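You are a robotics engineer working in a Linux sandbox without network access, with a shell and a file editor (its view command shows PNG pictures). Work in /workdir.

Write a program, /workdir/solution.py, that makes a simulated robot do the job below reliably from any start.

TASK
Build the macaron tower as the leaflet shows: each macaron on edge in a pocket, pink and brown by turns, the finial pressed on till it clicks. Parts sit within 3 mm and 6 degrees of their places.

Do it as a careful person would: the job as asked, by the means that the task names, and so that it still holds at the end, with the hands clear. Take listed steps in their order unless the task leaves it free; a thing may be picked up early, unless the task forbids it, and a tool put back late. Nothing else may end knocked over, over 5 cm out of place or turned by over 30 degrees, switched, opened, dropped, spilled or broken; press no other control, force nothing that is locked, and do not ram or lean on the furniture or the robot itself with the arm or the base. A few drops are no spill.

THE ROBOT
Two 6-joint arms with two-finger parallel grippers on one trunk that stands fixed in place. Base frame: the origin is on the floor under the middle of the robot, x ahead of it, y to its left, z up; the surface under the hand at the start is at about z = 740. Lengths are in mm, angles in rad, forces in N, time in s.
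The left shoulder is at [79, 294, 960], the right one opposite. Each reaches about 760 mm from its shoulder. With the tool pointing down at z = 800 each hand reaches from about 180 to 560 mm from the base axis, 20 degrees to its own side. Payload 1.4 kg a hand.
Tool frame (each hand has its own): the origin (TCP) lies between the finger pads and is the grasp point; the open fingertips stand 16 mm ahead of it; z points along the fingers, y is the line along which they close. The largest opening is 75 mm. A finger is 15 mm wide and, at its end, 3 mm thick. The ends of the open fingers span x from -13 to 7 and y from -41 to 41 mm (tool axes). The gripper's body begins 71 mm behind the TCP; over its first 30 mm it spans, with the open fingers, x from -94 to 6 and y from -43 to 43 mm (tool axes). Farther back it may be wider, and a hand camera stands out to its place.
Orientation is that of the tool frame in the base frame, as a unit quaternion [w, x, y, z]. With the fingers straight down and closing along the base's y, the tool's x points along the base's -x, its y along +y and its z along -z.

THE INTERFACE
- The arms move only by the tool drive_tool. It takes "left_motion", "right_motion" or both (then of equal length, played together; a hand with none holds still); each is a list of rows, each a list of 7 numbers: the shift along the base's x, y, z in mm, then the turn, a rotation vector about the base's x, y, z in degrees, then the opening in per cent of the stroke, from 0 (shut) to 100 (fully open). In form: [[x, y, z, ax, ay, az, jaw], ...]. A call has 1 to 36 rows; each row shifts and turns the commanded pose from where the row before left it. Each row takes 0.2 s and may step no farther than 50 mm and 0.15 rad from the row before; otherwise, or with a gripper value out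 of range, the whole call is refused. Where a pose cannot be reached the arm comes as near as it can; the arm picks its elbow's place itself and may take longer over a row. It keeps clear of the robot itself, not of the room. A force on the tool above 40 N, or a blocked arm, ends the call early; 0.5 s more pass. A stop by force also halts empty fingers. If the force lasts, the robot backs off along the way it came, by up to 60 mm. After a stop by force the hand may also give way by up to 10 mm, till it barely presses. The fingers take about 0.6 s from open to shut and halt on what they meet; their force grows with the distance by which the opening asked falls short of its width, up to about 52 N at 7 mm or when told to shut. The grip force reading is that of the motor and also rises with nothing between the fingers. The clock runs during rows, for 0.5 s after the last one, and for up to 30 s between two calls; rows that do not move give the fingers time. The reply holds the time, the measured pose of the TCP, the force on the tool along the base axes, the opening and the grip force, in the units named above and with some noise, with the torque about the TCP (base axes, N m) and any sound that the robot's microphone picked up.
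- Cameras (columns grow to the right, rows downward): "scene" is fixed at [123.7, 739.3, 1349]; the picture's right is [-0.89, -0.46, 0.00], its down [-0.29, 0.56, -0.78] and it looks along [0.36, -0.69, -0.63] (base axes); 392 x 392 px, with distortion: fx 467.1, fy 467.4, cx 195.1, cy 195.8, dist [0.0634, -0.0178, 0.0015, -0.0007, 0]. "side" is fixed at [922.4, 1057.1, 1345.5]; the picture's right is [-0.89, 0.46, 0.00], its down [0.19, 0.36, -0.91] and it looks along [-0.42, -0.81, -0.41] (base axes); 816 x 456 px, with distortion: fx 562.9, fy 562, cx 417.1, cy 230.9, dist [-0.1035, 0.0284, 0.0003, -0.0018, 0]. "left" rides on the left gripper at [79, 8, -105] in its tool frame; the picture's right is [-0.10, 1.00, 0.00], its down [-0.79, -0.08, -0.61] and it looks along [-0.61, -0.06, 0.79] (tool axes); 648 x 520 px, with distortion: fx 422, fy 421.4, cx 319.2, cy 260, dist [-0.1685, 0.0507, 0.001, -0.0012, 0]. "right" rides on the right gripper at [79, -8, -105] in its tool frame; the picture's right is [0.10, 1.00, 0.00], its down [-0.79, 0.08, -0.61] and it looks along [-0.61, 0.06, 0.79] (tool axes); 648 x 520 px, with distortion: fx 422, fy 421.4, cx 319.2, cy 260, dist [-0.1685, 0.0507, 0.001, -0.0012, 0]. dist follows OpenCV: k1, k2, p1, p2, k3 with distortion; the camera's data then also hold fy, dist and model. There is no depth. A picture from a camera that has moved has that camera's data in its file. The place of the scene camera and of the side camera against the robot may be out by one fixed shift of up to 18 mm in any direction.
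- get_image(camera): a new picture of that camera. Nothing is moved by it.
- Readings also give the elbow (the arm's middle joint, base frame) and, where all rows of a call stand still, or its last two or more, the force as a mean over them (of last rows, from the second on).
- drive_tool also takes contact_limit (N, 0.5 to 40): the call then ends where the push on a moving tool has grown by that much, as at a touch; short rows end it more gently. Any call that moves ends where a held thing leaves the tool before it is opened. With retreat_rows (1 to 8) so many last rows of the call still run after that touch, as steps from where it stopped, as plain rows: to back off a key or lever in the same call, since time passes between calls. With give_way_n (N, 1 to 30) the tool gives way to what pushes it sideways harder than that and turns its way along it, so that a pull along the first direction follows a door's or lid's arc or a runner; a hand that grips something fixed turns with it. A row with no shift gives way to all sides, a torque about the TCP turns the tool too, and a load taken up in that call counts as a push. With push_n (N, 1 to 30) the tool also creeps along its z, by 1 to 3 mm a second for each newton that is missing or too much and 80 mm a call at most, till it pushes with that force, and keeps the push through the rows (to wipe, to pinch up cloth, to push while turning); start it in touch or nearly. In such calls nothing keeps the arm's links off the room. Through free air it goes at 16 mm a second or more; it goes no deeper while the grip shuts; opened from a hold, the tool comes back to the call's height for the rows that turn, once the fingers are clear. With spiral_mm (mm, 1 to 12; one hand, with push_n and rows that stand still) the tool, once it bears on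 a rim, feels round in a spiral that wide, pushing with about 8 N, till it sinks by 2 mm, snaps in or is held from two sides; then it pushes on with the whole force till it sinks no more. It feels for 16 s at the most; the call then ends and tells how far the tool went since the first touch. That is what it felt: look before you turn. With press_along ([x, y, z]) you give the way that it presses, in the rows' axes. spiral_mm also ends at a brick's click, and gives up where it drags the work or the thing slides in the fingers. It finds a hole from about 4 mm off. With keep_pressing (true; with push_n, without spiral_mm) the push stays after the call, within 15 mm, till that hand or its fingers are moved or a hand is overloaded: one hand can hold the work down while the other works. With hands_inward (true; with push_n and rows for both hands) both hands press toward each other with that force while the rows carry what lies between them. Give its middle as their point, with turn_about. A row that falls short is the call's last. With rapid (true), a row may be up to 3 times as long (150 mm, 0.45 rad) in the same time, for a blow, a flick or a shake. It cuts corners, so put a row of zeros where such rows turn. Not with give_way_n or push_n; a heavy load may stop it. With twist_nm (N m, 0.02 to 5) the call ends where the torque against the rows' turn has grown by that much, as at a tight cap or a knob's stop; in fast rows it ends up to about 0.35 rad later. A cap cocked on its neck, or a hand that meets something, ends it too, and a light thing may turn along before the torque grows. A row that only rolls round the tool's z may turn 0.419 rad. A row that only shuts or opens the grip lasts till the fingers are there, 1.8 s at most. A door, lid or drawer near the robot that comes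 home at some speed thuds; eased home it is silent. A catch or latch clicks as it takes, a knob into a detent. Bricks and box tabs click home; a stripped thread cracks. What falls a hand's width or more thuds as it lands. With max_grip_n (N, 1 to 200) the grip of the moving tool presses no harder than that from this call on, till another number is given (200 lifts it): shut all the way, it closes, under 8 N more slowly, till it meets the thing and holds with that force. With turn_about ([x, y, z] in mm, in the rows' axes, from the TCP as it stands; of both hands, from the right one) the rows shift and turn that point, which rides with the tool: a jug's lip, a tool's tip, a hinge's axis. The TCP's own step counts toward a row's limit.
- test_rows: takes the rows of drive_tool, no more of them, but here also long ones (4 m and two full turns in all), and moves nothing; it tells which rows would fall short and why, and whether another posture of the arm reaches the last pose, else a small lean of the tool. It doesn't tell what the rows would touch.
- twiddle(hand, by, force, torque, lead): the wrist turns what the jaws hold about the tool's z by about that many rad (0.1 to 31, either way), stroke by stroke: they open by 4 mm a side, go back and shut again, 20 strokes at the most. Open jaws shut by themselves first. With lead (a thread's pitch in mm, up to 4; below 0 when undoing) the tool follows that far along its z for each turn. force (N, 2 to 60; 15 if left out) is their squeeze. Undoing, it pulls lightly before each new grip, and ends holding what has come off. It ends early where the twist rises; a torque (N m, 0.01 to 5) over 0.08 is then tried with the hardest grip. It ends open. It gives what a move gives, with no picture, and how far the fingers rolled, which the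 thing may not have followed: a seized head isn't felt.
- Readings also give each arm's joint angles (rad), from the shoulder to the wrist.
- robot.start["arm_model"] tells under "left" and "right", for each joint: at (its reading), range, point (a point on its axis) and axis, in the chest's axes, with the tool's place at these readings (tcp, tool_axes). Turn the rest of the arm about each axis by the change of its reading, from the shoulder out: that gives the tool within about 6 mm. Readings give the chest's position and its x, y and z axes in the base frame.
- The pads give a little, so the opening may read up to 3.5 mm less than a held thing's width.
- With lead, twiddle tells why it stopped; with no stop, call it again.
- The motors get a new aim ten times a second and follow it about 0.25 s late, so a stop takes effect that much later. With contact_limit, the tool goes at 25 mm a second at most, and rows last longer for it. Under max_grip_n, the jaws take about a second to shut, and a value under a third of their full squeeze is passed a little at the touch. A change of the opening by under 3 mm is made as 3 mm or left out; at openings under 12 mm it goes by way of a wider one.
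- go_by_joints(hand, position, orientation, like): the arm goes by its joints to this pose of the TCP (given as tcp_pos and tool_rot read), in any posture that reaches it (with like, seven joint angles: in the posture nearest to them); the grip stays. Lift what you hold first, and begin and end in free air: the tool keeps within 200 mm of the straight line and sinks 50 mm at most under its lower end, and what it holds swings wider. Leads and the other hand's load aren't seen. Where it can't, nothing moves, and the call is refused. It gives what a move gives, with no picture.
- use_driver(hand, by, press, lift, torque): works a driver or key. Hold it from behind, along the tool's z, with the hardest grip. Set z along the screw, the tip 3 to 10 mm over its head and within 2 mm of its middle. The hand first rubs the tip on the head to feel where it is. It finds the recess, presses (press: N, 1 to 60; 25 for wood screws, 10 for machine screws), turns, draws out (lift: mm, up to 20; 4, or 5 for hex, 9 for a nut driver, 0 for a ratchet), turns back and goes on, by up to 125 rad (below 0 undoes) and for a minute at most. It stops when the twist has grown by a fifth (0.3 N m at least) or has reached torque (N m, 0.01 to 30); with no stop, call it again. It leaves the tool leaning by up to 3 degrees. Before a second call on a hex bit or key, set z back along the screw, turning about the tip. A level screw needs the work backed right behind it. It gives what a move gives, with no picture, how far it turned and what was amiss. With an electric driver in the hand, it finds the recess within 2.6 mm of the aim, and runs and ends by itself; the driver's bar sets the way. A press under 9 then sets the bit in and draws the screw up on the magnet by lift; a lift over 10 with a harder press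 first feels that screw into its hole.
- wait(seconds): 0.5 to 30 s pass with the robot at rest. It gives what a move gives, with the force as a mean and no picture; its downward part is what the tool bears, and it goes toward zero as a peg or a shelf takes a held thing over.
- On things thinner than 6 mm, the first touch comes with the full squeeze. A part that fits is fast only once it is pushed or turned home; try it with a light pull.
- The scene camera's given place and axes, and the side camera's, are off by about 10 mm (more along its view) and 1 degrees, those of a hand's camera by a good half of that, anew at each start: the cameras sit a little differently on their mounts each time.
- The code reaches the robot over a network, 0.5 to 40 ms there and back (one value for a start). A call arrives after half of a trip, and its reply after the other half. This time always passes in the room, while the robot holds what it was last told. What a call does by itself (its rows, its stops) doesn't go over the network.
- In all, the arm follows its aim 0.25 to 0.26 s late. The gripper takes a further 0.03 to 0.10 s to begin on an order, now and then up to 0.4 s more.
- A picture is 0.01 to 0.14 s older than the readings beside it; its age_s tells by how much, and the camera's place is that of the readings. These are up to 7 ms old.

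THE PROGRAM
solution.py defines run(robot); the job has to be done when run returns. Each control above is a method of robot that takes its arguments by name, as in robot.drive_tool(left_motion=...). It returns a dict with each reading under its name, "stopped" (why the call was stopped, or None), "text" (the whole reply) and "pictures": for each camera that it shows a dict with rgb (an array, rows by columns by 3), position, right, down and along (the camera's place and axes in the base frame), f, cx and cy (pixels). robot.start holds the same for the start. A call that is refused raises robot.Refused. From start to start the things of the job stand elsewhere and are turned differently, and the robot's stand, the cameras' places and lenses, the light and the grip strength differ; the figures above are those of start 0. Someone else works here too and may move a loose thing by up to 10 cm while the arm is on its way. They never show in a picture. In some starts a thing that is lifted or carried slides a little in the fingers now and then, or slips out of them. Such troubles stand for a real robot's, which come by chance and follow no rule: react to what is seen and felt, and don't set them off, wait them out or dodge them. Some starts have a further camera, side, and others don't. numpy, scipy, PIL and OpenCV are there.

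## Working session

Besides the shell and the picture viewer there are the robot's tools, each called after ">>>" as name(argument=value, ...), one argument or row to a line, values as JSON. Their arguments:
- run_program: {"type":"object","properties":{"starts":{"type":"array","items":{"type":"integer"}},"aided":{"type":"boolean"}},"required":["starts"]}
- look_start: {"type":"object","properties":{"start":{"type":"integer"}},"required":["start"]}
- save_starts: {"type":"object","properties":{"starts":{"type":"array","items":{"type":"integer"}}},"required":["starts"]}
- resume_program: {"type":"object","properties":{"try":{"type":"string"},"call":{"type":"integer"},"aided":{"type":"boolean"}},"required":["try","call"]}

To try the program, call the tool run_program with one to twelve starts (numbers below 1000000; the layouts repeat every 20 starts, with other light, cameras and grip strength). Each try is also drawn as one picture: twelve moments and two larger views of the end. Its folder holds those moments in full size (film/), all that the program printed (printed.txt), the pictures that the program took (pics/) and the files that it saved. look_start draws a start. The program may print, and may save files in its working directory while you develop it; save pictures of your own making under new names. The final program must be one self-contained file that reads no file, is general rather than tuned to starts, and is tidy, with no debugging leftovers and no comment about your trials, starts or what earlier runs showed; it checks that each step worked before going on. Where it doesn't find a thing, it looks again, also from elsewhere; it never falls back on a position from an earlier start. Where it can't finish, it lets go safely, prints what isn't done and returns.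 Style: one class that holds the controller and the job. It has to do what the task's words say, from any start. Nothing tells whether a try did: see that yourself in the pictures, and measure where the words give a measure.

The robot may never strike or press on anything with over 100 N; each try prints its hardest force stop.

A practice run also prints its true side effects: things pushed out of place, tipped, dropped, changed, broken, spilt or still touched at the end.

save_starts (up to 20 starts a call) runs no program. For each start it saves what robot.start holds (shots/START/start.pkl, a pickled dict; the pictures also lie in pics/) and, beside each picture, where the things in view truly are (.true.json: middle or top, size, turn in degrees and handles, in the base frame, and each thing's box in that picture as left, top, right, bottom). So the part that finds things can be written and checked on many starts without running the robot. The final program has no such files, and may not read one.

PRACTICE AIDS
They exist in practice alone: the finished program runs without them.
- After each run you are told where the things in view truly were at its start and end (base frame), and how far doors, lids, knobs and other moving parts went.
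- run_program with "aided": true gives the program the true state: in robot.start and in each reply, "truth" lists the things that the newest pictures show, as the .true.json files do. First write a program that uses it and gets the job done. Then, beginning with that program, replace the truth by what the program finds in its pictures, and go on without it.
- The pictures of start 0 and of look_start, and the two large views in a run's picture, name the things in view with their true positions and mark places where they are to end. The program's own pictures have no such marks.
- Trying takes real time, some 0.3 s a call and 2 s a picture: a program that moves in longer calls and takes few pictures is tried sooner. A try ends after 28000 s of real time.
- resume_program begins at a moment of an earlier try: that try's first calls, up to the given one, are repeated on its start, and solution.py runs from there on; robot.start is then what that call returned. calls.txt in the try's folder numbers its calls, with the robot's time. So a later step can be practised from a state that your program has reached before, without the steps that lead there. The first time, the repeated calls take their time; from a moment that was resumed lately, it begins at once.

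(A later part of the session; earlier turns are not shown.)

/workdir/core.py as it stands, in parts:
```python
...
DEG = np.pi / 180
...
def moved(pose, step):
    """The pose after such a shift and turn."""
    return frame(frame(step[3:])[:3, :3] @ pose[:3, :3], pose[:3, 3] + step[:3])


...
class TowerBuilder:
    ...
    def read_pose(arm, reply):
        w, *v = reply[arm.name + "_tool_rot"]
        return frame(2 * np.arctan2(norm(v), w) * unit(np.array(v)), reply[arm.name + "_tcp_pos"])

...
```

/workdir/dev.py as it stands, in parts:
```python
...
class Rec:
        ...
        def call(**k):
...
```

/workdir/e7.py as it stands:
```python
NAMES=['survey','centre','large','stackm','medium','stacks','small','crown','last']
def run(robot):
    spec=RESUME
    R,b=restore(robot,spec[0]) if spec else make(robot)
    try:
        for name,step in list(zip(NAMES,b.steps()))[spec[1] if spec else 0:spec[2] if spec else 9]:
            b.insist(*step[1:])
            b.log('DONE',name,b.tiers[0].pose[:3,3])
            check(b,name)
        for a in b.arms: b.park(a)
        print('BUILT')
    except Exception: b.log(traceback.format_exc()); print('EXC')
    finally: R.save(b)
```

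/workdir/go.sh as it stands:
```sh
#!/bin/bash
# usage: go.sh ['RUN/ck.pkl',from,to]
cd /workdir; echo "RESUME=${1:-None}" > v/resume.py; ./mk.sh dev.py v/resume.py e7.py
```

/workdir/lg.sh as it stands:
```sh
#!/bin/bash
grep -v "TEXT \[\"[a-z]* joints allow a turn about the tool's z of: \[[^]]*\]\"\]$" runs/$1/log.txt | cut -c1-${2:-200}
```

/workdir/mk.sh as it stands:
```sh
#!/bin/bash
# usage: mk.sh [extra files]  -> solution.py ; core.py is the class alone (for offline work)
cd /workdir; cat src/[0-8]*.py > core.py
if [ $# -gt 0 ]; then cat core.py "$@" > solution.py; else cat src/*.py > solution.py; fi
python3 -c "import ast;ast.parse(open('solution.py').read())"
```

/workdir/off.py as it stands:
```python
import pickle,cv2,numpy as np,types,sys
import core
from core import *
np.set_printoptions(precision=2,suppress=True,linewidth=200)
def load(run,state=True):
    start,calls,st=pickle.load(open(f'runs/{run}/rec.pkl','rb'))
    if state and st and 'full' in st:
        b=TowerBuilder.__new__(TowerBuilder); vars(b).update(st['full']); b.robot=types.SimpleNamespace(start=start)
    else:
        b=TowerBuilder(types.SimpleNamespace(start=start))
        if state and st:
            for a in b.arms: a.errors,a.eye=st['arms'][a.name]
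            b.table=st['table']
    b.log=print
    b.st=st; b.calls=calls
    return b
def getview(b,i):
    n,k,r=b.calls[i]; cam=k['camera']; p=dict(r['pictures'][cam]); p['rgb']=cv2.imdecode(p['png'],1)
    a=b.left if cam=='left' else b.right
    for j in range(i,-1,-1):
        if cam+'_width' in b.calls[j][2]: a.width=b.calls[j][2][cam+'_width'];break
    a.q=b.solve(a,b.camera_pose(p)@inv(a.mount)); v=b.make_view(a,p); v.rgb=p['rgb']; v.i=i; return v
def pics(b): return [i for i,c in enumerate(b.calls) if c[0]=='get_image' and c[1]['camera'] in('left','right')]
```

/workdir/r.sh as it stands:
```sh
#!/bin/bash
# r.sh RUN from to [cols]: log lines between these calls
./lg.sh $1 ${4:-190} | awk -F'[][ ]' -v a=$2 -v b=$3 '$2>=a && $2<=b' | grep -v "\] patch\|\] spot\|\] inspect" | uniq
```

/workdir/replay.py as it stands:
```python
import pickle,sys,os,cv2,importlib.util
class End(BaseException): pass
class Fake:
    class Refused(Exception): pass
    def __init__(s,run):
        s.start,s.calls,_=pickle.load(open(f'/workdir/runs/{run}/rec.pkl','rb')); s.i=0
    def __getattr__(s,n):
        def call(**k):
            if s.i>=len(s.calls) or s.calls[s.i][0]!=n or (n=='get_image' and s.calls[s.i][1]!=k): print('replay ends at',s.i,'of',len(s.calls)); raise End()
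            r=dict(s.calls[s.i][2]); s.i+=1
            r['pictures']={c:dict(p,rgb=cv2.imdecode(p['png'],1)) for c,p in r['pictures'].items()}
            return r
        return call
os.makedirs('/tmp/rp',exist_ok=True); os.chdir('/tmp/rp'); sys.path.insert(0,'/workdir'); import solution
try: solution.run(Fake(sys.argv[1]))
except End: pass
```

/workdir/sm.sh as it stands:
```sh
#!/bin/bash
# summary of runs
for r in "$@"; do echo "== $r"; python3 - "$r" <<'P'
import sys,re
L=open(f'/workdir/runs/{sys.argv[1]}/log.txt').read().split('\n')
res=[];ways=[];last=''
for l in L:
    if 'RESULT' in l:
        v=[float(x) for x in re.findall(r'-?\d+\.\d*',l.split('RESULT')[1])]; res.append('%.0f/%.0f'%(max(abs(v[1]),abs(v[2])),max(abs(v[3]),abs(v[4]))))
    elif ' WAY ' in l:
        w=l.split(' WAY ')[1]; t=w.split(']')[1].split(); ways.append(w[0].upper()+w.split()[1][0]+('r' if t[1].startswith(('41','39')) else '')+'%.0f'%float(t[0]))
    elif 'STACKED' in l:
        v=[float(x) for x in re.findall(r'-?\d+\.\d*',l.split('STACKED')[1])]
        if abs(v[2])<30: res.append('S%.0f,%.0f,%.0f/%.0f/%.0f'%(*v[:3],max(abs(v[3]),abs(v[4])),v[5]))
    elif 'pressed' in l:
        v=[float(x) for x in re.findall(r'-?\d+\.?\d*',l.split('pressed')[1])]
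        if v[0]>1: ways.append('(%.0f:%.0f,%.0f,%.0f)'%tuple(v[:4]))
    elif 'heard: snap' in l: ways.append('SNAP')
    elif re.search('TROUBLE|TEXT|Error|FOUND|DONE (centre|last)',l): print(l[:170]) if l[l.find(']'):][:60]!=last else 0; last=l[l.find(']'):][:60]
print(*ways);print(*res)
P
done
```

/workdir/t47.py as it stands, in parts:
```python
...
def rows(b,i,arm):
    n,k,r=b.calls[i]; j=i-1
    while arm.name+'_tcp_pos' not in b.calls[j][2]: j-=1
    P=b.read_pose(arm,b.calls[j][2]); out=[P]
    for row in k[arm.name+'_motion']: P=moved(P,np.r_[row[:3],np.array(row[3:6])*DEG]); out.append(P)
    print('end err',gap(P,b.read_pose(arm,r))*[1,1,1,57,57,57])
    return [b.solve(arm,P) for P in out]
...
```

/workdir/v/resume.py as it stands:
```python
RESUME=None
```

```bash
cd /workdir; grep -E "RES |took|TROUBLE|TEXT" runs/029_start9/log.txt | cut -c1-150 | cut -d']' -f2-
```

```text
 took green macaron [ 0.83 -0.64 -0.72  0.09 -0.15 -0.05] 40.20 7.10
 RES lay False [560.76  11.26 754.19] [-0.   -0.01 -1.  ] [560.    10.   761.37]
 took green macaron [ 2.25 -1.43  1.1  -0.73 -0.36 -0.03] 40.20 7.00
 RES stand False [581.48  81.98 763.54] [ 0.91 -0.4   0.07] [580.    80.   761.87]
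 took green macaron [ 0.74  0.49 -1.14  0.15  0.25 -0.1 ] 40.80 4.10
 RES lay False [542.49 210.37 753.35] [-0.   -0.01 -1.  ] [540.   210.   761.37]
 took green macaron [-0.22  0.73 -0.31  0.24 -0.08  0.02] 40.80 4.50
 RES stand False [513.25 109.1  763.28] [ 0.9  -0.44  0.06] [510.   100.   761.87]
 took green macaron [ 1.91 -1.24  1.72 -0.26 -0.19 -0.32] 40.20 6.70
 RES lay False [541.76 207.95 753.02] [ 0.01 -0.05 -1.  ] [540.   210.   761.37]
 took green macaron [-0.98  1.04  0.15  0.33 -0.4   0.01] 41.10 5.00
 RES stand False [538.84 200.93 763.06] [ 1.   -0.08  0.05] [540.   210.   761.87]
 took green macaron [-0.35  0.62 -0.27  0.11 -0.16 -0.09] 40.50 3.60
 RES lay False [543.09 200.85 752.87] [ 0.01 -0.05 -1.  ] [540.   210.   761.37]
 took green macaron [ 1.21 -0.31  0.71  0.21 -0.48 -0.06] 40.80 6.30
 RES stand False [528.67 277.91 763.12] [ 1.   -0.09  0.04] [530.   280.   761.87]
 took green macaron [ 0.72 -1.9  -0.74  0.03 -0.   -0.25] 40.80 5.60
 RES lay False [549.06 202.16 752.63] [ 0.02 -0.03 -1.  ] [540.   210.   761.37]
 took green macaron [-0.43  1.01 -0.09  0.37 -0.08 -0.18] 40.80 6.90
 RES stand False [577.97  73.77 763.18] [ 0.9  -0.42  0.07] [580.    80.   761.87]
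 took green macaron [ 1.31 -2.17  0.07  0.02 -0.11 -0.33] 40.50 5.00
 RES lay False [546.56 211.86 753.35] [-0.03  0.02 -1.  ] [540.   210.   761.37]
 took green macaron [ 2.06  0.33 -0.53  0.05 -0.13 -0.07] 41.10 4.00
 RES stand False [515.03 115.17 764.02] [ 0.9  -0.43  0.05] [510.   100.   761.87]
 took green macaron [ 0.39  0.13  1.32  0.12 -0.19 -0.19] 40.80 4.40
 RES lay False [537.49 206.4  752.78] [ 0.01 -0.04 -1.  ] [540.   210.   761.37]
 took green macaron [-1.75  1.52 -2.15  0.37  0.15 -0.03] 40.80 5.00
 RES stand False [539.4  214.17 763.36] [ 0.98 -0.21  0.05] [540.   210.   761.87]
```

```bash
cd /workdir && grep -H TROUBLE runs/02[2-4]_*/log.txt | sed 's/runs.//; s/.log.txt//' | cut -c1-110 | grep -v -E "click|peg|free way"; ./go.sh; python3 replay.py 024_start7 | tail -3; tail -3 /tmp/rp/log.txt | cut -c1-200
```

```text
022_start12:[506 p113 833s] TROUBLE the small tier isn't where it was
022_start12:[566 p136 1110s] TROUBLE the finial isn't where it was
022_start12:[573 p138 1131s] TROUBLE the right arm was stopped: stopped in row 4 (right hand): the force on th
022_start12:[575 p139 1139s] TROUBLE the finial isn't where it was
022_start12:[579 p141 1155s] TROUBLE the finial isn't where it was
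022_start12:[586 p143 1176s] TROUBLE the right arm was stopped: stopped in row 4 (right hand): the force on th
022_start12:[588 p144 1186s] TROUBLE the finial isn't where it was
022_start12:[599 p146 1211s] TROUBLE the right hand didn't get hold of the finial
022_start12:[610 p149 1242s] TROUBLE the small tier isn't where it was
022_start17:[460 p104 773s] TROUBLE no hand can bring a yellow macaron to its place
022_start17:[460 p104 773s] TROUBLE no hand can bring a yellow macaron to its place
022_start17:[460 p104 773s] TROUBLE no hand can bring a yellow macaron to its place
022_start17:[460 p104 773s] TROUBLE no hand can bring a yellow macaron to its place
022_start17:[460 p104 773s] TROUBLE no hand can bring a yellow macaron to its place
022_start17:[460 p104 773s] TROUBLE no hand can bring a yellow macaron to its place
022_start17:[460 p104 773s] TROUBLE no hand can bring a yellow macaron to its place
022_start17:[460 p104 773s] TROUBLE no hand can bring a yellow macaron to its place
022_start17:[460 p104 773s] TROUBLE no hand can bring a yellow macaron to its place
022_start17:[460 p104 773s] TROUBLE no hand can bring a yellow macaron to its place
022_start6:[238 p60 412s] TROUBLE the left arm was stopped: stopped in row 5 (left hand): the held thing left 
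022_start6:[499 p111 838s] TROUBLE the finial isn't in the right hand as it should be
022_start6:[516 p113 871s] TROUBLE the finial isn't in the right hand as it should be
022_start6:[521 p113 882s] TROUBLE the right arm was stopped: stopped in row 2 (right hand): the held thing le
022_start6:[532 p115 902s] TROUBLE the right arm was stopped: stopped in row 5 (right hand): the held thing le
022_start6:[535 p116 906s] TROUBLE no hand can bring a finial to its place
022_start6:[535 p116 906s] TROUBLE no hand can bring a finial to its place
022_start6:[535 p116 906s] TROUBLE no hand can bring a finial to its place
022_start6:[535 p116 906s] TROUBLE no hand can bring a finial to its place
022_start6:[535 p116 906s] TROUBLE no hand can bring a finial to its place
022_start6:[535 p116 906s] TROUBLE no hand can bring a finial to its place
022_start8:[466 p105 743s] TROUBLE the right arm was stopped: stopped in row 2 (right hand): the held thing le
022_start8:[469 p106 753s] TROUBLE the finial isn't where it was
022_start8:[471 p107 757s] TROUBLE no hand can bring a finial to its place
022_start8:[471 p107 757s] TROUBLE no hand can bring a finial to its place
022_start8:[471 p107 757s] TROUBLE no hand can bring a finial to its place
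022_start8:[471 p107 757s] TROUBLE no hand can bring a finial to its place
022_start8:[471 p107 757s] TROUBLE no hand can bring a finial to its place
022_start8:[471 p107 757s] TROUBLE no hand can bring a finial to its place
022_start8:[471 p107 757s] TROUBLE no hand can bring a finial to its place
022_start8:[471 p107 757s] TROUBLE no hand can bring a finial to its place
024_start0:[252 p63 440s] TROUBLE the green macaron isn't where it was
024_start0:[675 p131 1208s] TROUBLE the small tier isn't where it was
024_start1:[52 p24 118s] TROUBLE not all tiers were found
024_start1:[291 p83 536s] TROUBLE the left arm was stopped: stopped in row 9 (left hand): the held thing left 
024_start15:[508 p112 849s] TROUBLE the right arm was stopped: stopped in row 7 (right hand): the held thing l
024_start4:[189 p49 350s] TROUBLE the brown macaron isn't where it was
024_start4:[470 p106 817s] TROUBLE no hand can bring a finial to its place
replay ends at 38 of 38
[34 p15 74s] right large tier 143 0.94 [-0.07 -0.94  7.02 -0.02 -0.01 -3.14]
[36 p16 79s] right large tier 140 0.99 [-2.55 -0.84  8.14  0.02 -0.01  2.36]
[38 p17 83s] right small tier 64 1.00 [ 2.23  4.28  0.28 -0.   -0.01  0.01]
```

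>>> run_program(
  starts=[27,30,26,28,32,37,36,39],
)

```text
start 27: the program ran to its end; ended at 1033 s after 580 calls; force stops 0; side effects: lat rack2 was pushed out of place; lattice leaflet was pushed out of place; picture: runs/030_start27/film.png
truly, at the start (base frame, mm): large tier middle [451.0, 8.0, 785.0], turned 87.0 degrees; pink macaron middle [326.0, 172.0, 765.0], turned -82.0 degrees; brown macaron middle [381.0, 179.0, 765.0], turned -82.0 degrees; pink macaron middle [317.0, 237.0, 765.0], turned -82.0 degrees; brown macaron middle [373.0, 245.0, 765.0], turned -82.0 degrees; pink macaron middle [308.0, 302.0, 765.0], turned -82.0 degrees; brown macaron middle [364.0, 310.0, 765.0], turned -82.0 degrees; pink macaron middle [299.0, 368.0, 765.0], turned -82.0 degrees; brown macaron middle [355.0, 375.0, 765.0], turned -82.0 degrees; medium tier middle [533.0, 308.0, 774.0], turned 85.0 degrees; green macaron middle [354.0, -282.0, 765.0], turned -87.0 degrees; green macaron middle [351.0, -216.0, 765.0], turned -87.0 degrees; green macaron middle [347.0, -150.0, 765.0], turned -87.0 degrees; green macaron middle [298.0, -284.0, 765.0], turned -87.0 degrees; green macaron middle [295.0, -219.0, 765.0], turned -87.0 degrees; green macaron middle [291.0, -153.0, 765.0], turned -87.0 degrees
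truly, at the end (base frame, mm): large tier middle [373.0, 13.0, 785.0], turned 83.0 degrees; pink macaron middle [298.0, 24.0, 787.0], turned -97.0 degrees; brown macaron middle [326.0, 73.0, 787.0], turned 39.0 degrees; pink macaron middle [366.0, -63.0, 787.0], turned -7.0 degrees; brown macaron middle [433.0, 59.0, 787.0], turned -52.0 degrees; pink macaron middle [382.0, 88.0, 787.0], turned -7.0 degrees; brown macaron middle [313.0, -33.0, 787.0], turned -52.0 degrees; pink macaron middle [448.0, 6.0, 787.0], turned 83.0 degrees; brown macaron middle [422.0, -45.0, 787.0], turned 38.0 degrees; medium tier middle [373.0, 14.0, 852.0], turned -126.0 degrees; green macaron middle [323.0, -10.0, 843.0], turned -67.0 degrees; green macaron middle [420.0, -19.0, 843.0], turned -126.0 degrees; green macaron middle [426.0, 35.0, 843.0], turned 113.0 degrees; green macaron middle [330.0, 48.0, 843.0], turned -126.0 degrees; green macaron middle [366.0, -41.0, 843.0], turned 174.0 degrees; green macaron middle [381.0, 68.0, 843.0], turned -6.0 degrees
BUILT

start 30: the program ran to its end; ended at 949 s after 529 calls; force stops 0; side effects: none; picture: runs/030_start30/film.png
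truly, at the start (base frame, mm): large tier middle [474.0, -101.0, 785.0], turned 17.0 degrees; pink macaron middle [327.0, 89.0, 765.0], turned -88.0 degrees; brown macaron middle [383.0, 91.0, 765.0], turned -88.0 degrees; pink macaron middle [324.0, 155.0, 765.0], turned -88.0 degrees; brown macaron middle [380.0, 157.0, 765.0], turned -88.0 degrees; pink macaron middle [322.0, 221.0, 765.0], turned -88.0 degrees; brown macaron middle [378.0, 223.0, 765.0], turned -88.0 degrees; pink macaron middle [319.0, 287.0, 765.0], turned -88.0 degrees; brown macaron middle [375.0, 289.0, 765.0], turned -88.0 degrees; medium tier middle [548.0, 190.0, 774.0], turned 27.0 degrees; green macaron middle [353.0, -440.0, 765.0], turned -100.0 degrees; green macaron middle [365.0, -375.0, 765.0], turned -100.0 degrees; green macaron middle [377.0, -310.0, 765.0], turned -100.0 degrees; green macaron middle [298.0, -430.0, 765.0], turned -100.0 degrees; green macaron middle [310.0, -365.0, 765.0], turned -100.0 degrees; green macaron middle [322.0, -300.0, 765.0], turned -100.0 degrees
truly, at the end (base frame, mm): large tier middle [379.0, -72.0, 785.0], turned 36.0 degrees; pink macaron middle [335.0, -10.0, 787.0], turned 36.0 degrees; brown macaron middle [454.0, -86.0, 787.0], turned -99.0 degrees; pink macaron middle [423.0, -135.0, 787.0], turned -144.0 degrees; brown macaron middle [367.0, -148.0, 787.0], turned -9.0 degrees; pink macaron middle [438.0, -27.0, 787.0], turned -54.0 degrees; brown macaron middle [393.0, 1.0, 787.0], turned -9.0 degrees; pink macaron middle [316.0, -115.0, 787.0], turned -54.0 degrees; brown macaron middle [305.0, -61.0, 787.0], turned -99.0 degrees; medium tier middle [378.0, -72.0, 852.0], turned 126.0 degrees; green macaron middle [327.0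, -48.0, 843.0], turned -115.0 degrees; green macaron middle [423.0, -39.0, 843.0], turned -54.0 degrees; green macaron middle [430.0, -94.0, 843.0], turned -114.0 degrees; green macaron middle [333.0, -105.0, 843.0], turned 126.0 degrees; green macaron middle [384.0, -128.0, 843.0], turned 6.0 degrees; green macaron middle [374.0, -15.0, 843.0], turned -174.0 degrees
BUILT

start 26: the program ran to its end; ended at 945 s after 562 calls; force stops 0; side effects: none; picture: runs/030_start26/film.png
truly, at the start (base frame, mm): large tier middle [566.0, -49.0, 785.0], turned -87.0 degrees; pink macaron middle [355.0, 124.0, 765.0], turned -89.0 degrees; brown macaron middle [411.0, 125.0, 765.0], turned -89.0 degrees; pink macaron middle [354.0, 190.0, 765.0], turned -89.0 degrees; brown macaron middle [410.0, 191.0, 765.0], turned -89.0 degrees; pink macaron middle [353.0, 256.0, 765.0], turned -89.0 degrees; brown macaron middle [409.0, 257.0, 765.0], turned -89.0 degrees; pink macaron middle [351.0, 322.0, 765.0], turned -89.0 degrees; brown macaron middle [407.0, 323.0, 765.0], turned -89.0 degrees; medium tier middle [565.0, 217.0, 774.0], turned 102.0 degrees; green macaron middle [448.0, -379.0, 765.0], turned -79.0 degrees; green macaron middle [435.0, -314.0, 765.0], turned -79.0 degrees; green macaron middle [423.0, -249.0, 765.0], turned -79.0 degrees; green macaron middle [393.0, -390.0, 765.0], turned -79.0 degrees; green macaron middle [380.0, -325.0, 765.0], turned -79.0 degrees; green macaron middle [368.0, -260.0, 765.0], turned -79.0 degrees
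truly, at the end (base frame, mm): large tier middle [430.0, -35.0, 785.0], turned -89.0 degrees; pink macaron middle [484.0, -89.0, 787.0], turned -133.0 degrees; brown macaron middle [432.0, -110.0, 787.0], turned 2.0 degrees; pink macaron middle [480.0, 20.0, 787.0], turned -43.0 degrees; brown macaron middle [505.0, -36.0, 787.0], turned -89.0 degrees; pink macaron middle [376.0, -89.0, 787.0], turned -44.0 degrees; brown macaron middle [353.0, -38.0, 787.0], turned -89.0 degrees; pink macaron middle [375.0, 19.0, 787.0], turned -134.0 degrees; brown macaron middle [429.0, 41.0, 787.0], turned 1.0 degrees; medium tier middle [430.0, -35.0, 852.0], turned 77.0 degrees; green macaron middle [392.0, -77.0, 843.0], turned -44.0 degrees; green macaron middle [412.0, 17.0, 843.0], turned 17.0 degrees; green macaron middle [486.0, -46.0, 843.0], turned 77.0 degrees; green macaron middle [376.0, -24.0, 843.0], turned 77.0 degrees; green macaron middle [448.0, -90.0, 843.0], turned 16.0 degrees; green macaron middle [470.0, 4.0, 843.0], turned 137.0 degrees
BUILT

start 28: the program ran to its end; ended at 2396 s after 698 calls; force stops 0; side effects: mac large0 on the floor; picture: runs/030_start28/film.png
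truly, at the start (base frame, mm): large tier middle [475.0, 110.0, 785.0], turned -90.0 degrees; pink macaron middle [291.0, 265.0, 765.0], turned -92.0 degrees; brown macaron middle [347.0, 264.0, 765.0], turned -92.0 degrees; pink macaron middle [293.0, 331.0, 765.0], turned -92.0 degrees; brown macaron middle [349.0, 330.0, 765.0], turned -92.0 degrees; pink macaron middle [294.0, 397.0, 765.0], turned -92.0 degrees; brown macaron middle [350.0, 396.0, 765.0], turned -92.0 degrees; pink macaron middle [296.0, 463.0, 765.0], turned -92.0 degrees; brown macaron middle [352.0, 462.0, 765.0], turned -92.0 degrees; medium tier middle [552.0, 339.0, 774.0], turned -112.0 degrees; green macaron middle [383.0, -207.0, 765.0], turned -90.0 degrees; green macaron middle [383.0, -141.0, 765.0], turned -90.0 degrees; green macaron middle [384.0, -75.0, 765.0], turned -90.0 degrees; green macaron middle [327.0, -207.0, 765.0], turned -90.0 degrees; green macaron middle [327.0, -141.0, 765.0], turned -90.0 degrees; green macaron middle [328.0, -75.0, 765.0], turned -90.0 degrees
truly, at the end (base frame, mm): large tier middle [363.0, 88.0, 785.0], turned -105.0 degrees; pink macaron middle [83.0, 309.0, 11.0], turned 118.0 degrees; brown macaron middle [343.0, 16.0, 787.0], turned -15.0 degrees; pink macaron middle [429.0, 124.0, 787.0], turned 120.0 degrees; brown macaron middle [289.0, 109.0, 787.0], turned 75.0 degrees; pink macaron middle [402.0, 22.0, 787.0], turned -150.0 degrees; brown macaron middle [383.0, 161.0, 787.0], turned 165.0 degrees; pink macaron middle [325.0, 153.0, 787.0], turned -150.0 degrees; brown macaron middle [435.0, 69.0, 787.0], turned 75.0 degrees; medium tier middle [552.0, 339.0, 774.0], turned -112.0 degrees; green macaron middle [383.0,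 -207.0, 765.0], turned -90.0 degrees; green macaron middle [383.0, -141.0, 765.0], turned -90.0 degrees; green macaron middle [384.0, -75.0, 765.0], turned -90.0 degrees; green macaron middle [327.0, -207.0, 765.0], turned -90.0 degrees; green macaron middle [327.0, -141.0, 765.0], turned -90.0 degrees; green macaron middle [328.0, -75.0, 765.0], turned -90.0 degrees
EXC

start 32: the program ran to its end; ended at 928 s after 526 calls; force stops 0; side effects: none; picture: runs/030_start32/film.png
truly, at the start (base frame, mm): large tier middle [394.0, 86.0, 785.0], turned -172.0 degrees; pink macaron middle [211.0, 279.0, 765.0], turned -85.0 degrees; brown macaron middle [267.0, 284.0, 765.0], turned -85.0 degrees; pink macaron middle [206.0, 345.0, 765.0], turned -85.0 degrees; brown macaron middle [261.0, 350.0, 765.0], turned -85.0 degrees; pink macaron middle [200.0, 411.0, 765.0], turned -85.0 degrees; brown macaron middle [256.0, 416.0, 765.0], turned -85.0 degrees; pink macaron middle [194.0, 477.0, 765.0], turned -85.0 degrees; brown macaron middle [250.0, 481.0, 765.0], turned -85.0 degrees; medium tier middle [432.0, 385.0, 774.0], turned -33.0 degrees; green macaron middle [270.0, -223.0, 765.0], turned -92.0 degrees; green macaron middle [273.0, -157.0, 765.0], turned -92.0 degrees; green macaron middle [276.0, -91.0, 765.0], turned -92.0 degrees; green macaron middle [214.0, -221.0, 765.0], turned -92.0 degrees; green macaron middle [217.0, -155.0, 765.0], turned -92.0 degrees; green macaron middle [220.0, -89.0, 765.0], turned -92.0 degrees
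truly, at the end (base frame, mm): large tier middle [336.0, 71.0, 785.0], turned -171.0 degrees; pink macaron middle [291.0, 9.0, 787.0], turned 143.0 degrees; brown macaron middle [411.0, 82.0, 787.0], turned -82.0 degrees; pink macaron middle [382.0, 132.0, 787.0], turned 143.0 degrees; brown macaron middle [261.0, 60.0, 787.0], turned -81.0 degrees; pink macaron middle [398.0, 26.0, 787.0], turned -127.0 degrees; brown macaron middle [326.0, 147.0, 787.0], turned -172.0 degrees; pink macaron middle [275.0, 115.0, 787.0], turned -126.0 degrees; brown macaron middle [349.0, -3.0, 787.0], turned -171.0 degrees; medium tier middle [336.0, 71.0, 852.0], turned -95.0 degrees; green macaron middle [279.0, 75.0, 843.0], turned -95.0 degrees; green macaron middle [311.0, 121.0, 843.0], turned 25.0 degrees; green macaron middle [391.0, 68.0, 843.0], turned -95.0 degrees; green macaron middle [304.0, 25.0, 843.0], turned -36.0 degrees; green macaron middle [359.0, 20.0, 843.0], turned -155.0 degrees; green macaron middle [371.0, 116.0, 843.0], turned -35.0 degrees
BUILT

start 37: the program ran to its end; ended at 1162 s after 637 calls; force stops 0; side effects: none; picture: runs/030_start37/film.png
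truly, at the start (base frame, mm): large tier middle [493.0, 31.0, 785.0], turned -91.0 degrees; pink macaron middle [285.0, 156.0, 765.0], turned -87.0 degrees; brown macaron middle [341.0, 159.0, 765.0], turned -87.0 degrees; pink macaron middle [282.0, 222.0, 765.0], turned -87.0 degrees; brown macaron middle [338.0, 225.0, 765.0], turned -87.0 degrees; pink macaron middle [279.0, 288.0, 765.0], turned -87.0 degrees; brown macaron middle [335.0, 291.0, 765.0], turned -87.0 degrees; pink macaron middle [276.0, 354.0, 765.0], turned -87.0 degrees; brown macaron middle [332.0, 357.0, 765.0], turned -87.0 degrees; medium tier middle [510.0, 301.0, 774.0], turned 94.0 degrees; green macaron middle [320.0, -275.0, 765.0], turned -89.0 degrees; green macaron middle [319.0, -209.0, 765.0], turned -89.0 degrees; green macaron middle [318.0, -143.0, 765.0], turned -89.0 degrees; green macaron middle [264.0, -276.0, 765.0], turned -89.0 degrees; green macaron middle [263.0, -210.0, 765.0], turned -89.0 degrees; green macaron middle [262.0, -144.0, 765.0], turned -89.0 degrees
truly, at the end (base frame, mm): large tier middle [426.0, 20.0, 785.0], turned -92.0 degrees; pink macaron middle [421.0, -56.0, 787.0], turned -2.0 degrees; brown macaron middle [477.0, -36.0, 787.0], turned -138.0 degrees; pink macaron middle [428.0, 96.0, 787.0], turned -2.0 degrees; brown macaron middle [480.0, 72.0, 787.0], turned -47.0 degrees; pink macaron middle [350.0, 24.0, 787.0], turned -92.0 degrees; brown macaron middle [375.0, 77.0, 787.0], turned 44.0 degrees; pink macaron middle [503.0, 16.0, 787.0], turned -93.0 degrees; brown macaron middle [371.0, -33.0, 787.0], turned 133.0 degrees; medium tier middle [426.0, 21.0, 852.0], turned 28.0 degrees; green macaron middle [450.0, -29.0,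 843.0], turned -152.0 degrees; green macaron middle [370.0, 23.0, 843.0], turned -92.0 degrees; green macaron middle [455.0, 70.0, 843.0], turned -32.0 degrees; green macaron middle [394.0, -27.0, 843.0], turned 148.0 degrees; green macaron middle [398.0, 69.0, 843.0], turned -152.0 degrees; green macaron middle [481.0, 19.0, 843.0], turned 88.0 degrees
BUILT

start 36: the program ran to its end; ended at 2722 s after 796 calls; force stops 0; side effects: mac small0 on the floor; picture: runs/030_start36/film.png
truly, at the start (base frame, mm): large tier middle [486.0, 163.0, 785.0], turned 174.0 degrees; pink macaron middle [276.0, 272.0, 765.0], turned -82.0 degrees; brown macaron middle [331.0, 280.0, 765.0], turned -82.0 degrees; pink macaron middle [267.0, 337.0, 765.0], turned -82.0 degrees; brown macaron middle [322.0, 345.0, 765.0], turned -82.0 degrees; pink macaron middle [258.0, 403.0, 765.0], turned -82.0 degrees; brown macaron middle [313.0, 410.0, 765.0], turned -82.0 degrees; pink macaron middle [249.0, 468.0, 765.0], turned -82.0 degrees; brown macaron middle [304.0, 476.0, 765.0], turned -82.0 degrees; medium tier middle [518.0, 430.0, 774.0], turned -177.0 degrees; green macaron middle [340.0, -146.0, 765.0], turned -85.0 degrees; green macaron middle [335.0, -80.0, 765.0], turned -85.0 degrees; green macaron middle [330.0, -15.0, 765.0], turned -85.0 degrees; green macaron middle [284.0, -151.0, 765.0], turned -85.0 degrees; green macaron middle [279.0, -85.0, 765.0], turned -85.0 degrees; green macaron middle [274.0, -19.0, 765.0], turned -85.0 degrees
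truly, at the end (base frame, mm): large tier middle [434.0, 144.0, 785.0], turned 174.0 degrees; pink macaron middle [484.0, 86.0, 787.0], turned -141.0 degrees; brown macaron middle [359.0, 152.0, 787.0], turned -96.0 degrees; pink macaron middle [386.0, 202.0, 787.0], turned -141.0 degrees; brown macaron middle [440.0, 219.0, 787.0], turned -5.0 degrees; pink macaron middle [494.0, 190.0, 787.0], turned 129.0 degrees; brown macaron middle [509.0, 134.0, 787.0], turned -96.0 degrees; pink macaron middle [375.0, 96.0, 787.0], turned 129.0 degrees; brown macaron middle [426.0, 68.0, 787.0], turned 174.0 degrees; medium tier middle [434.0, 143.0, 852.0], turned -110.0 degrees; green macaron middle [391.0, 107.0, 843.0], turned -50.0 degrees; green macaron middle [383.0, 164.0, 843.0], turned -111.0 degrees; green macaron middle [446.0, 88.0, 843.0], turned 10.0 degrees; green macaron middle [426.0, 199.0, 843.0], turned 10.0 degrees; green macaron middle [476.0, 180.0, 843.0], turned -50.0 degrees; green macaron middle [486.0, 123.0, 843.0], turned 70.0 degrees
EXC

start 39: the program ran to its end; ended at 1035 s after 521 calls; force stops 0; side effects: none; picture: runs/030_start39/film.png
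truly, at the start (base frame, mm): large tier middle [478.0, -43.0, 785.0], turned -97.0 degrees; pink macaron middle [352.0, 148.0, 765.0], turned -95.0 degrees; brown macaron middle [407.0, 144.0, 765.0], turned -95.0 degrees; pink macaron middle [357.0, 214.0, 765.0], turned -95.0 degrees; brown macaron middle [413.0, 210.0, 765.0], turned -95.0 degrees; pink macaron middle [362.0, 280.0, 765.0], turned -95.0 degrees; brown macaron middle [418.0, 275.0, 765.0], turned -95.0 degrees; pink macaron middle [367.0, 346.0, 765.0], turned -95.0 degrees; brown macaron middle [423.0, 341.0, 765.0], turned -95.0 degrees; medium tier middle [595.0, 225.0, 774.0], turned 31.0 degrees; green macaron middle [424.0, -375.0, 765.0], turned -84.0 degrees; green macaron middle [416.0, -309.0, 765.0], turned -84.0 degrees; green macaron middle [409.0, -244.0, 765.0], turned -84.0 degrees; green macaron middle [368.0, -381.0, 765.0], turned -84.0 degrees; green macaron middle [361.0, -315.0, 765.0], turned -84.0 degrees; green macaron middle [354.0, -250.0, 765.0], turned -84.0 degrees
truly, at the end (base frame, mm): large tier middle [420.0, -26.0, 785.0], turned -94.0 degrees; pink macaron middle [472.0, -82.0, 787.0], turned -139.0 degrees; brown macaron middle [414.0, -101.0, 787.0], turned -4.0 degrees; pink macaron middle [475.0, 25.0, 787.0], turned -49.0 degrees; brown macaron middle [344.0, -20.0, 787.0], turned -93.0 degrees; pink macaron middle [362.0, -74.0, 787.0], turned 132.0 degrees; brown macaron middle [427.0, 51.0, 787.0], turned 176.0 degrees; pink macaron middle [370.0, 31.0, 787.0], turned -138.0 degrees; brown macaron middle [496.0, -31.0, 787.0], turned -94.0 degrees; medium tier middle [420.0, -26.0, 852.0], turned 130.0 degrees; green macaron middle [377.0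, -62.0, 843.0], turned -50.0 degrees; green macaron middle [367.0, -4.0, 843.0], turned 71.0 degrees; green macaron middle [472.0, -43.0, 843.0], turned -110.0 degrees; green macaron middle [462.0, 9.0, 843.0], turned -49.0 degrees; green macaron middle [432.0, -80.0, 843.0], turned 10.0 degrees; green macaron middle [408.0, 28.0, 843.0], turned -170.0 degrees
EXC
```

```bash
cd /workdir; ./sm.sh 030_start{27,30,26,28,32,37,36,39} | cut -c1-230
```

```text
== 030_start27
[49 p22 113s] FOUND 18 [array([456.31,   8.82, 766.8 ]), array([538.45, 310.08, 744.8 ]), array([ 739.08, -304.01,  744.8 ]), array([ 507.72, -274.7 ,  749.06])] 740.80
[60 p24 146s] DONE centre [377.04  12.26 769.51]
[145 p41 293s] TROUBLE the brown macaron isn't where it was
[410 p97 704s] TROUBLE the small tier isn't where it was
[425 p101 735s] TROUBLE the left hand didn't get hold of the small tier
[452 p108 808s] TROUBLE the small tier isn't where it was
[579 p132 1027s] DONE last [378.69  15.62 768.71]
Ll1 Lp1 Lb1 Lp1 Lb1 Lbr3 Lb0 Lb0 Lp0 Lp0 Lm0 (7:1,-2,11) (7:0,1,1) Lg2 Rg1 Rg1 Rg1 Rg1 Rg0 Rs22 Ls3 Ls4 Ls5 Ls5 Ls1 Ls1 (7:-1,-0,2) Ry2 Ry1 Ry0 Rf12 Rf5 (7:-0,-1,3) (15:0,-0,1) SNAP (30:-2,-2,-4)
3/0 2/0 2/1 1/0 0/1 2/1 1/0 1/1 2/2 2/1 0/1 0/0 1/1 1/1 2/1 2/1 S0,1,0/0/-0 2/1 2/0 2/1 2/1 2/2 1/1 3/1 3/1 1/0 1/0 2/3 1/0 S0,2,2/0/-0 0/1 2/2 1/0 1/3 1/2 1/0 1/4 4/0 2/0
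== 030_start30
[49 p22 113s] FOUND 18 [array([473.23, -94.92, 766.84]), array([542.74, 197.21, 744.84]), array([ 611.95, -253.3 ,  744.84]), array([ 593.2 , -386.6 ,  750.86])] 740.84
[61 p24 159s] DONE centre [376.94 -66.53 768.74]
[202 p52 361s] TROUBLE no hand can bring a pink macaron to its place
[528 p119 944s] DONE last [376.8  -65.47 769.41]
Rl0 Rp3 Rb2 Lb4 Lp1 Lp1 Lb1 Lb1 Lp0 Lm2 (7:1,1,2) Rg0 Rg0 Rg0 Rg1 Rg1 Rgr3 Rs5 (7:-0,0,0) Ry0 Ry0 Ry1 Rf6 Rf10 Rf2 (7:-1,1,3) SNAP (15:-1,0,0)
1/1 2/1 2/0 1/1 2/1 2/1 1/3 1/2 1/2 3/0 2/1 3/2 1/1 1/1 1/1 1/0 S1,-2,0/0/0 1/0 2/1 2/1 2/3 1/4 0/1 2/1 1/2 1/2 0/1 2/6 2/1 S-1,1,1/0/-0 3/1 2/1 1/2 2/0 3/1 2/1 4/1 4/1 3/1
== 030_start26
[49 p22 105s] FOUND 18 [array([561.95, -44.02, 767.42]), array([560.01, 222.26, 745.42]), array([ 646.53, -483.97,  745.42]), array([ 689.81, -324.05,  752.01])] 741.42
[61 p24 152s] DONE centre [424.87 -28.28 770.4 ]
[561 p127 940s] DONE last [425.26 -33.88 768.94]
Rl5 Lb4 Lb4 Rp2 Lp1 Lp1 Lb0 Lb1 Lp0 Lp0 Lm2 (7:0,0,1) Rg4 Rg2 Rg1 Rg0 Rg0 Rg0 Rs11 Rs6 (7:-1,0,0) Ryr9 Ry1 Ry1 Rf12 Rf5 (7:-1,0,3) (15:0,0,1) SNAP (30:-1,-2,-4)
3/1 1/1 1/1 2/0 1/1 1/0 2/1 1/7 1/1 3/0 1/1 2/1 2/2 1/8 2/3 2/1 2/3 1/1 3/0 1/1 2/1 3/2 2/0 1/3 2/1 S-1,-2,0/0/0 2/1 3/1 2/0 4/2 1/2 1/0 2/1 3/1 3/1 1/0 1/1 1/0 S-0,-0,0/0/-0 0/2 2/1 2/0 1/2 2/0 3/0 2/1 3/1 2/2
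== 030_start28
[49 p22 105s] FOUND 18 [array([475.21, 105.59, 767.2 ]), array([556.26, 333.33, 745.2 ]), array([ 601.02, -105.87,  745.2 ]), array([ 709.68, -249.26,  747.42])] 741.20
[60 p24 132s] DONE centre [360.88  84.99 768.3 ]
[192 p49 340s] TEXT ['heard: thud', 'stopped in row 7 (left hand): the held thing left the tool; the commanded pose is now the measured one']
[192 p49 340s] TROUBLE the left arm was stopped: stopped in row 7 (left hand): the held thing left the tool; the commanded pose is now the measured one
[267 p77 572s] TROUBLE a pink macaron is missing
    raise RuntimeError(f"a {self.missing[-1].name} is missing")
RuntimeError: a pink macaron is missing
Ll0 Lb0 Lb0 Lb0 Lb1 Lp0 Lp0 Lp0 Lp1
1/1 1/2 1/1 1/1 2/0 1/0 2/0
== 030_start32
[49 p22 112s] FOUND 18 [array([390.63,  86.57, 767.52]), array([430.09, 385.32, 745.52]), array([ 439.26, -164.58,  745.52]), array([ 527.33, -224.27,  752.46])] 741.52
[60 p24 147s] DONE centre [331.69  69.69 770.22]
[201 p52 368s] TROUBLE no hand can bring a pink macaron to its place
[458 p104 789s] TROUBLE the yellow macaron isn't where it was
[525 p118 922s] DONE last [332.25  72.87 769.22]
Ll0 Lpr7 Lpr2 Lpr2 Lb1 Lb1 Lb1 Lbr3 Lpr3 Lm0 (7:0,-1,10) (7:-0,1,1) Lg0 Lg1 Lg1 Rg1 Rgr3 Rgr3 Rs2 (7:-1,2,9) (7:0,0,-2) Ly2 Ry1 Ryr3 Ry1 Rf7 Lf3 (7:1,1,1) SNAP (15:1,3,-1)
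0/1 0/1 1/1 2/0 1/0 1/1 1/2 1/1 1/1 1/1 1/1 1/2 0/1 1/1 1/0 0/1 S2,0,-0/0/-0 2/1 3/0 2/0 2/1 0/1 0/1 3/1 1/1 2/3 1/1 2/1 2/1 S-0,-0,-3/1/0 3/0 1/0 2/0 2/2 1/0 2/1 4/1 2/1 2/0
== 030_start37
[49 p22 115s] FOUND 18 [array([501.69,  35.99, 766.61]), array([514.91, 307.72, 744.61]), array([ 537.9 , -277.55,  744.61]), array([ 643.13, -314.59,  750.51])] 740.61
[60 p24 152s] DONE centre [430.9   23.2  768.61]
[140 p40 278s] TROUBLE no hand can bring a brown macaron to its place
[473 p107 810s] TROUBLE no hand can bring a yellow macaron to its place
[561 p125 1040s] TROUBLE the finial didn't click
[636 p133 1157s] DONE last [434.55  25.59 767.97]
Ll1 Lp2 Lp2 Lp0 Lp0 Lbr6 Lb1 Lb1 Lb0 Lm0 (7:-1,1,2) Lg3 Lg3 Rg2 Rg2 Rg1 Rgr3 Rg0 Rs4 (7:2,-1,9) (7:4,0,11) (7:0,-0,0) Ry6 Ry2 Ry1 Rf11 Rf1 Lf8 (7:1,-1,2) (15:3,-2,-0) (30:1,-1,-7) (30:2,-1,-9) (30:2,-3,-9) Lf10 (7:2,-1,2) (15:4,-3
2/0 1/1 1/0 0/1 0/2 2/1 3/1 1/2 2/1 1/1 1/1 1/3 2/1 3/0 1/1 2/1 S-0,-1,2/0/0 2/1 2/2 1/0 1/3 2/1 2/1 1/1 1/1 2/2 3/1 3/1 0/1 S2,0,0/0/-0 1/1 1/1 3/2 1/2 2/3 1/3 2/1 1/1
== 030_start36
[49 p22 106s] FOUND 18 [array([477.6 , 163.6 , 767.21]), array([510.76, 429.95, 745.21]), array([528.02, -88.84, 745.21]), array([ 512.47, -214.25,  749.08])] 741.21
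[60 p24 139s] DONE centre [424.79 142.38 767.53]
[101 p32 201s] TROUBLE the brown macaron doesn't stand in its pocket
[127 p39 241s] TROUBLE the brown macaron isn't where it was
[149 p44 274s] TROUBLE the brown macaron doesn't stand in its pocket
[471 p109 766s] TEXT ['stopped in row 5 (left hand): the held thing left the tool; the commanded pose is now the measured one']
[471 p109 766s] TROUBLE the left arm was stopped: stopped in row 5 (left hand): the held thing left the tool; the commanded pose is now the measured one
[484 p111 815s] TEXT ['heard: thud, thud, thud', 'stopped in row 23 (left hand): the held thing left the tool; the commanded pose is now the measured one']
[484 p111 815s] TROUBLE the left arm was stopped: stopped in row 23 (left hand): the held thing left the tool; the commanded pose is now the measured one
[527 p130 1049s] TROUBLE a yellow macaron is missing
[600 p162 1495s] TROUBLE no hand can bring a yellow macaron to its place
[651 p185 1799s] TROUBLE a yellow macaron is missing
[779 p241 2607s] TROUBLE the yellow macaron isn't where it was
    raise RuntimeError(f"the {thing.name} isn't where it was")
RuntimeError: the yellow macaron isn't where it was
Ll0 Lb0 Lb0 Lb0 Lbr4 Lb0 Lp0 Lp0 Lp0 Lp0 Lm0 (7:0,2,1) Lg0 Lg0 Lg0 Lg0 Lg1 Lgr4 Ls11 Ls0 (7:1,1,0) Ly1 Ly1 Ly4 Lyr12 Ry9 Ry11
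2/1 1/0 2/1 0/1 1/0 2/2 1/1 0/1 3/2 0/1 1/1 2/1 2/1 S-1,1,2/1/0 1/1 2/0 2/1 2/1 2/0 0/0 1/1 1/2 2/1 3/1 1/1 3/1 S-1,-1,-0/0/0 2/0 2/0
== 030_start39
[49 p22 113s] FOUND 18 [array([479.1 , -46.77, 767.29]), array([599.99, 218.05, 745.29]), array([ 650.51, -273.01,  745.29]), array([ 518.89, -502.07,  748.91])] 741.29
[52 p23 144s] TROUBLE the large tier isn't where it was
[63 p25 160s] DONE centre [418.64 -26.21 768.8 ]
[503 p114 891s] TROUBLE no hand can bring a finial to its place
    raise RuntimeError(f"no hand can bring a {things[0].name} to its place")
RuntimeError: no hand can bring a finial to its place
Rl1 Rl2 Lb3 Rp3 Lb3 Lp1 Lp1 Lb1 Lbr3 Lp0 Lm5 (7:0,0,0) Rgr5 Rg1 Rg1 Rg0 Rg0 Rg0 Rs11 (7:0,-1,-1) Ry2 Ry1 Ry0 Rf3 Rf12
1/0 2/1 0/1 2/1 1/1 2/2 1/0 1/1 2/2 3/0 1/1 3/1 1/1 1/1 1/1 0/0 S1,-1,2/0/0 1/2 1/0 2/0 2/1 3/0 1/1 1/1 1/4 1/0 3/0 3/1 0/1 S0,0,-0/0/-0 2/1 1/0 1/0 1/0 0/1 1/0
```

```bash
cd /workdir && ./r.sh 030_start28 183 200 200 | grep -v patch | head -20; cat > rows.py <<'E'
# rows.py RUN call... : hand path of these drive calls
from off import *
b=load(sys.argv[1])
for c in map(int,sys.argv[2:]):
    i=c-1; n,k,r=b.calls[i]
    if n!='drive_tool': print(c,n); continue
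    arm=b.left if 'left_motion' in k else b.right; j=i-1
    while arm.name+'_tcp_pos' not in b.calls[j][2]: j-=1
    P=b.read_pose(arm,b.calls[j][2]); out=[P]
    for row in k[arm.name+'_motion']: P=moved(P,np.r_[row[:3],np.array(row[3:6])*DEG]); out.append(P)
    print(c,arm.name,len(out)-1,'rows',' '.join('%.0f,%.0f,%.0f'%tuple(P[:3,3]) for P in out[::1 if len(out)<16 else 2]),'| end',r[arm.name+'_tcp_pos'],r[arm.name+'_width'],r[arm.name+'_grasp_force'],r['stopped'] and r['stopped'][:20],r['clock'])
E
python3 rows.py 030_start28 190 191 192 193; ./r.sh 030_start36 462 490 200 | grep -v patch; python3 rows.py 030_start36 470 471 472 483 484
```

```text
[184 p48 325s] refit large tier 150 0.94 [ 0.33  1.35  0.14 -0.05  0.   -0.05]
[184 p48 325s] examine pink macaron [(95, 0.96), (36, 0.35), (41, 0.38)]
[184 p48 325s] RESULT [ 0.91  0.87 -1.28] [-0.35  0.03]
[184 p48 325s] WAY left pink macaron [294.26 265.26 763.52] 0.30 22.00 [ 0.31  0.29  2.44  0.43  1.55 -1.31] [ 0.48  0.84  1.37  0.97  1.54 -0.59] False False
[186 p49 331s] refit pink macaron 99 1.00 [-0.95 -1.02  3.17  0.   -0.27 -0.14]
[191 p49 338s] took pink macaron [-0.27  1.44 -1.29  0.11 -0.1  -0.13] 21.30 5.30
[192 p49 340s] TEXT ['heard: thud', 'stopped in row 7 (left hand): the held thing left the tool; the commanded pose is now the measured one']
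[192 p49 340s] TROUBLE the left arm was stopped: stopped in row 7 (left hand): the held thing left the tool; the commanded pose is now the measured one
190 left 2 rows 292,266,780 291,266,778 291,266,775 | end [289.7, 267.2, 774.4] 33.3 0.1 None 335.8
191 left 2 rows 290,267,774 290,267,774 290,267,774 | end [290.2, 267.9, 773.7] 21.3 5.3 None 337.6
192 left 18 rows 290,268,774 291,268,798 308,256,839 339,234,859 365,210,872 388,185,882 407,159,891 423,135,875 427,131,840 427,131,840 | end [353.3, 223.2, 863.3] 0.0 5.1 stopped in row 7 (le 340.4
193 left 5 rows 353,223,863 353,223,863 353,223,863 353,223,863 353,223,863 353,223,863 | end [353.3, 223.2, 863.2] 0.0 5.1 None 341.9
[463 p108 752s] refit small tier 56 0.93 [-0.06  0.68 -1.09  0.2   0.17 -0.09]
[463 p108 752s] examine yellow macaron [(100, 1.0), (42, 0.39), (45, 0.42)]
[463 p108 752s] RESULT [-0.6  -2.39 -1.19] [-0.43  0.06]
[463 p108 752s] WAY left yellow macaron [ 388.88 -144.37  764.29] 3.83 22.00 [ 0.91  1.14  0.88  0.75  1.37 -0.5 ] [ 0.53  0.39  1.63  1.11  1.57 -1.34] False False
[465 p109 756s] refit yellow macaron 101 1.00 [-3.52  4.58  1.7  -0.18  0.5   0.3 ]
[470 p109 763s] took yellow macaron [ 0.12 -1.39 -0.68 -0.38 -0.2  -0.37] 21.10 5.80
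[471 p109 766s] TEXT ['stopped in row 5 (left hand): the held thing left the tool; the commanded pose is now the measured one']
[471 p109 766s] TROUBLE the left arm was stopped: stopped in row 5 (left hand): the held thing left the tool; the commanded pose is now the measured one
[475 p110 778s] WAY left yellow macaron [ 394.69 -138.73  763.64] 11.91 41.00 [ 1.18  1.17  1.16  0.57  2.29 -1.83] [ 0.43 -0.07  2.3   0.16  1.62  0.11] False False
[478 p111 802s] refit yellow macaron 66 1.00 [-8.6  -3.42  2.5   0.    0.06  0.11]
[483 p111 809s] took yellow macaron [ 0.18  1.58  4.48  1.08 -0.55 -0.25] 41.60 1.80
[484 p111 815s] TEXT ['heard: thud, thud, thud', 'stopped in row 23 (left hand): the held thing left the tool; the commanded pose is now the measured one']
[484 p111 815s] TROUBLE the left arm was stopped: stopped in row 23 (left hand): the held thing left the tool; the commanded pose is now the measured one
470 left 2 rows 390,-143,782 390,-143,782 390,-143,782 | end [389.8, -144.2, 779.9] 21.1 5.8 None 763.4
471 left 18 rows 390,-144,780 389,-144,833 394,-112,907 402,-59,946 404,1,969 399,59,988 386,115,1005 379,163,988 393,155,953 393,155,953 | end [395.4, -96.7, 926.4] 0.0 0.1 stopped in row 5 (le 766.3
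472 left 5 rows 395,-97,926 395,-97,926 395,-97,926 395,-97,926 395,-97,926 395,-97,926 | end [395.4, -96.7, 926.4] 0.0 0.0 None 767.8
483 left 2 rows 384,-145,782 384,-145,782 384,-145,782 | end [384.5, -144.3, 782.5] 41.6 1.8 None 808.9
484 left 29 rows 384,-144,782 385,-146,830 397,-128,896 410,-94,934 421,-57,954 427,-20,967 428,15,977 425,48,986 418,77,992 408,103,997 396,126,1001 383,144,1003 376,157,991 384,157,966 388,155,957 | end [381.8, 144.2, 996.5] 14.2 0.2 stopped in row 23 (l 815.3
```

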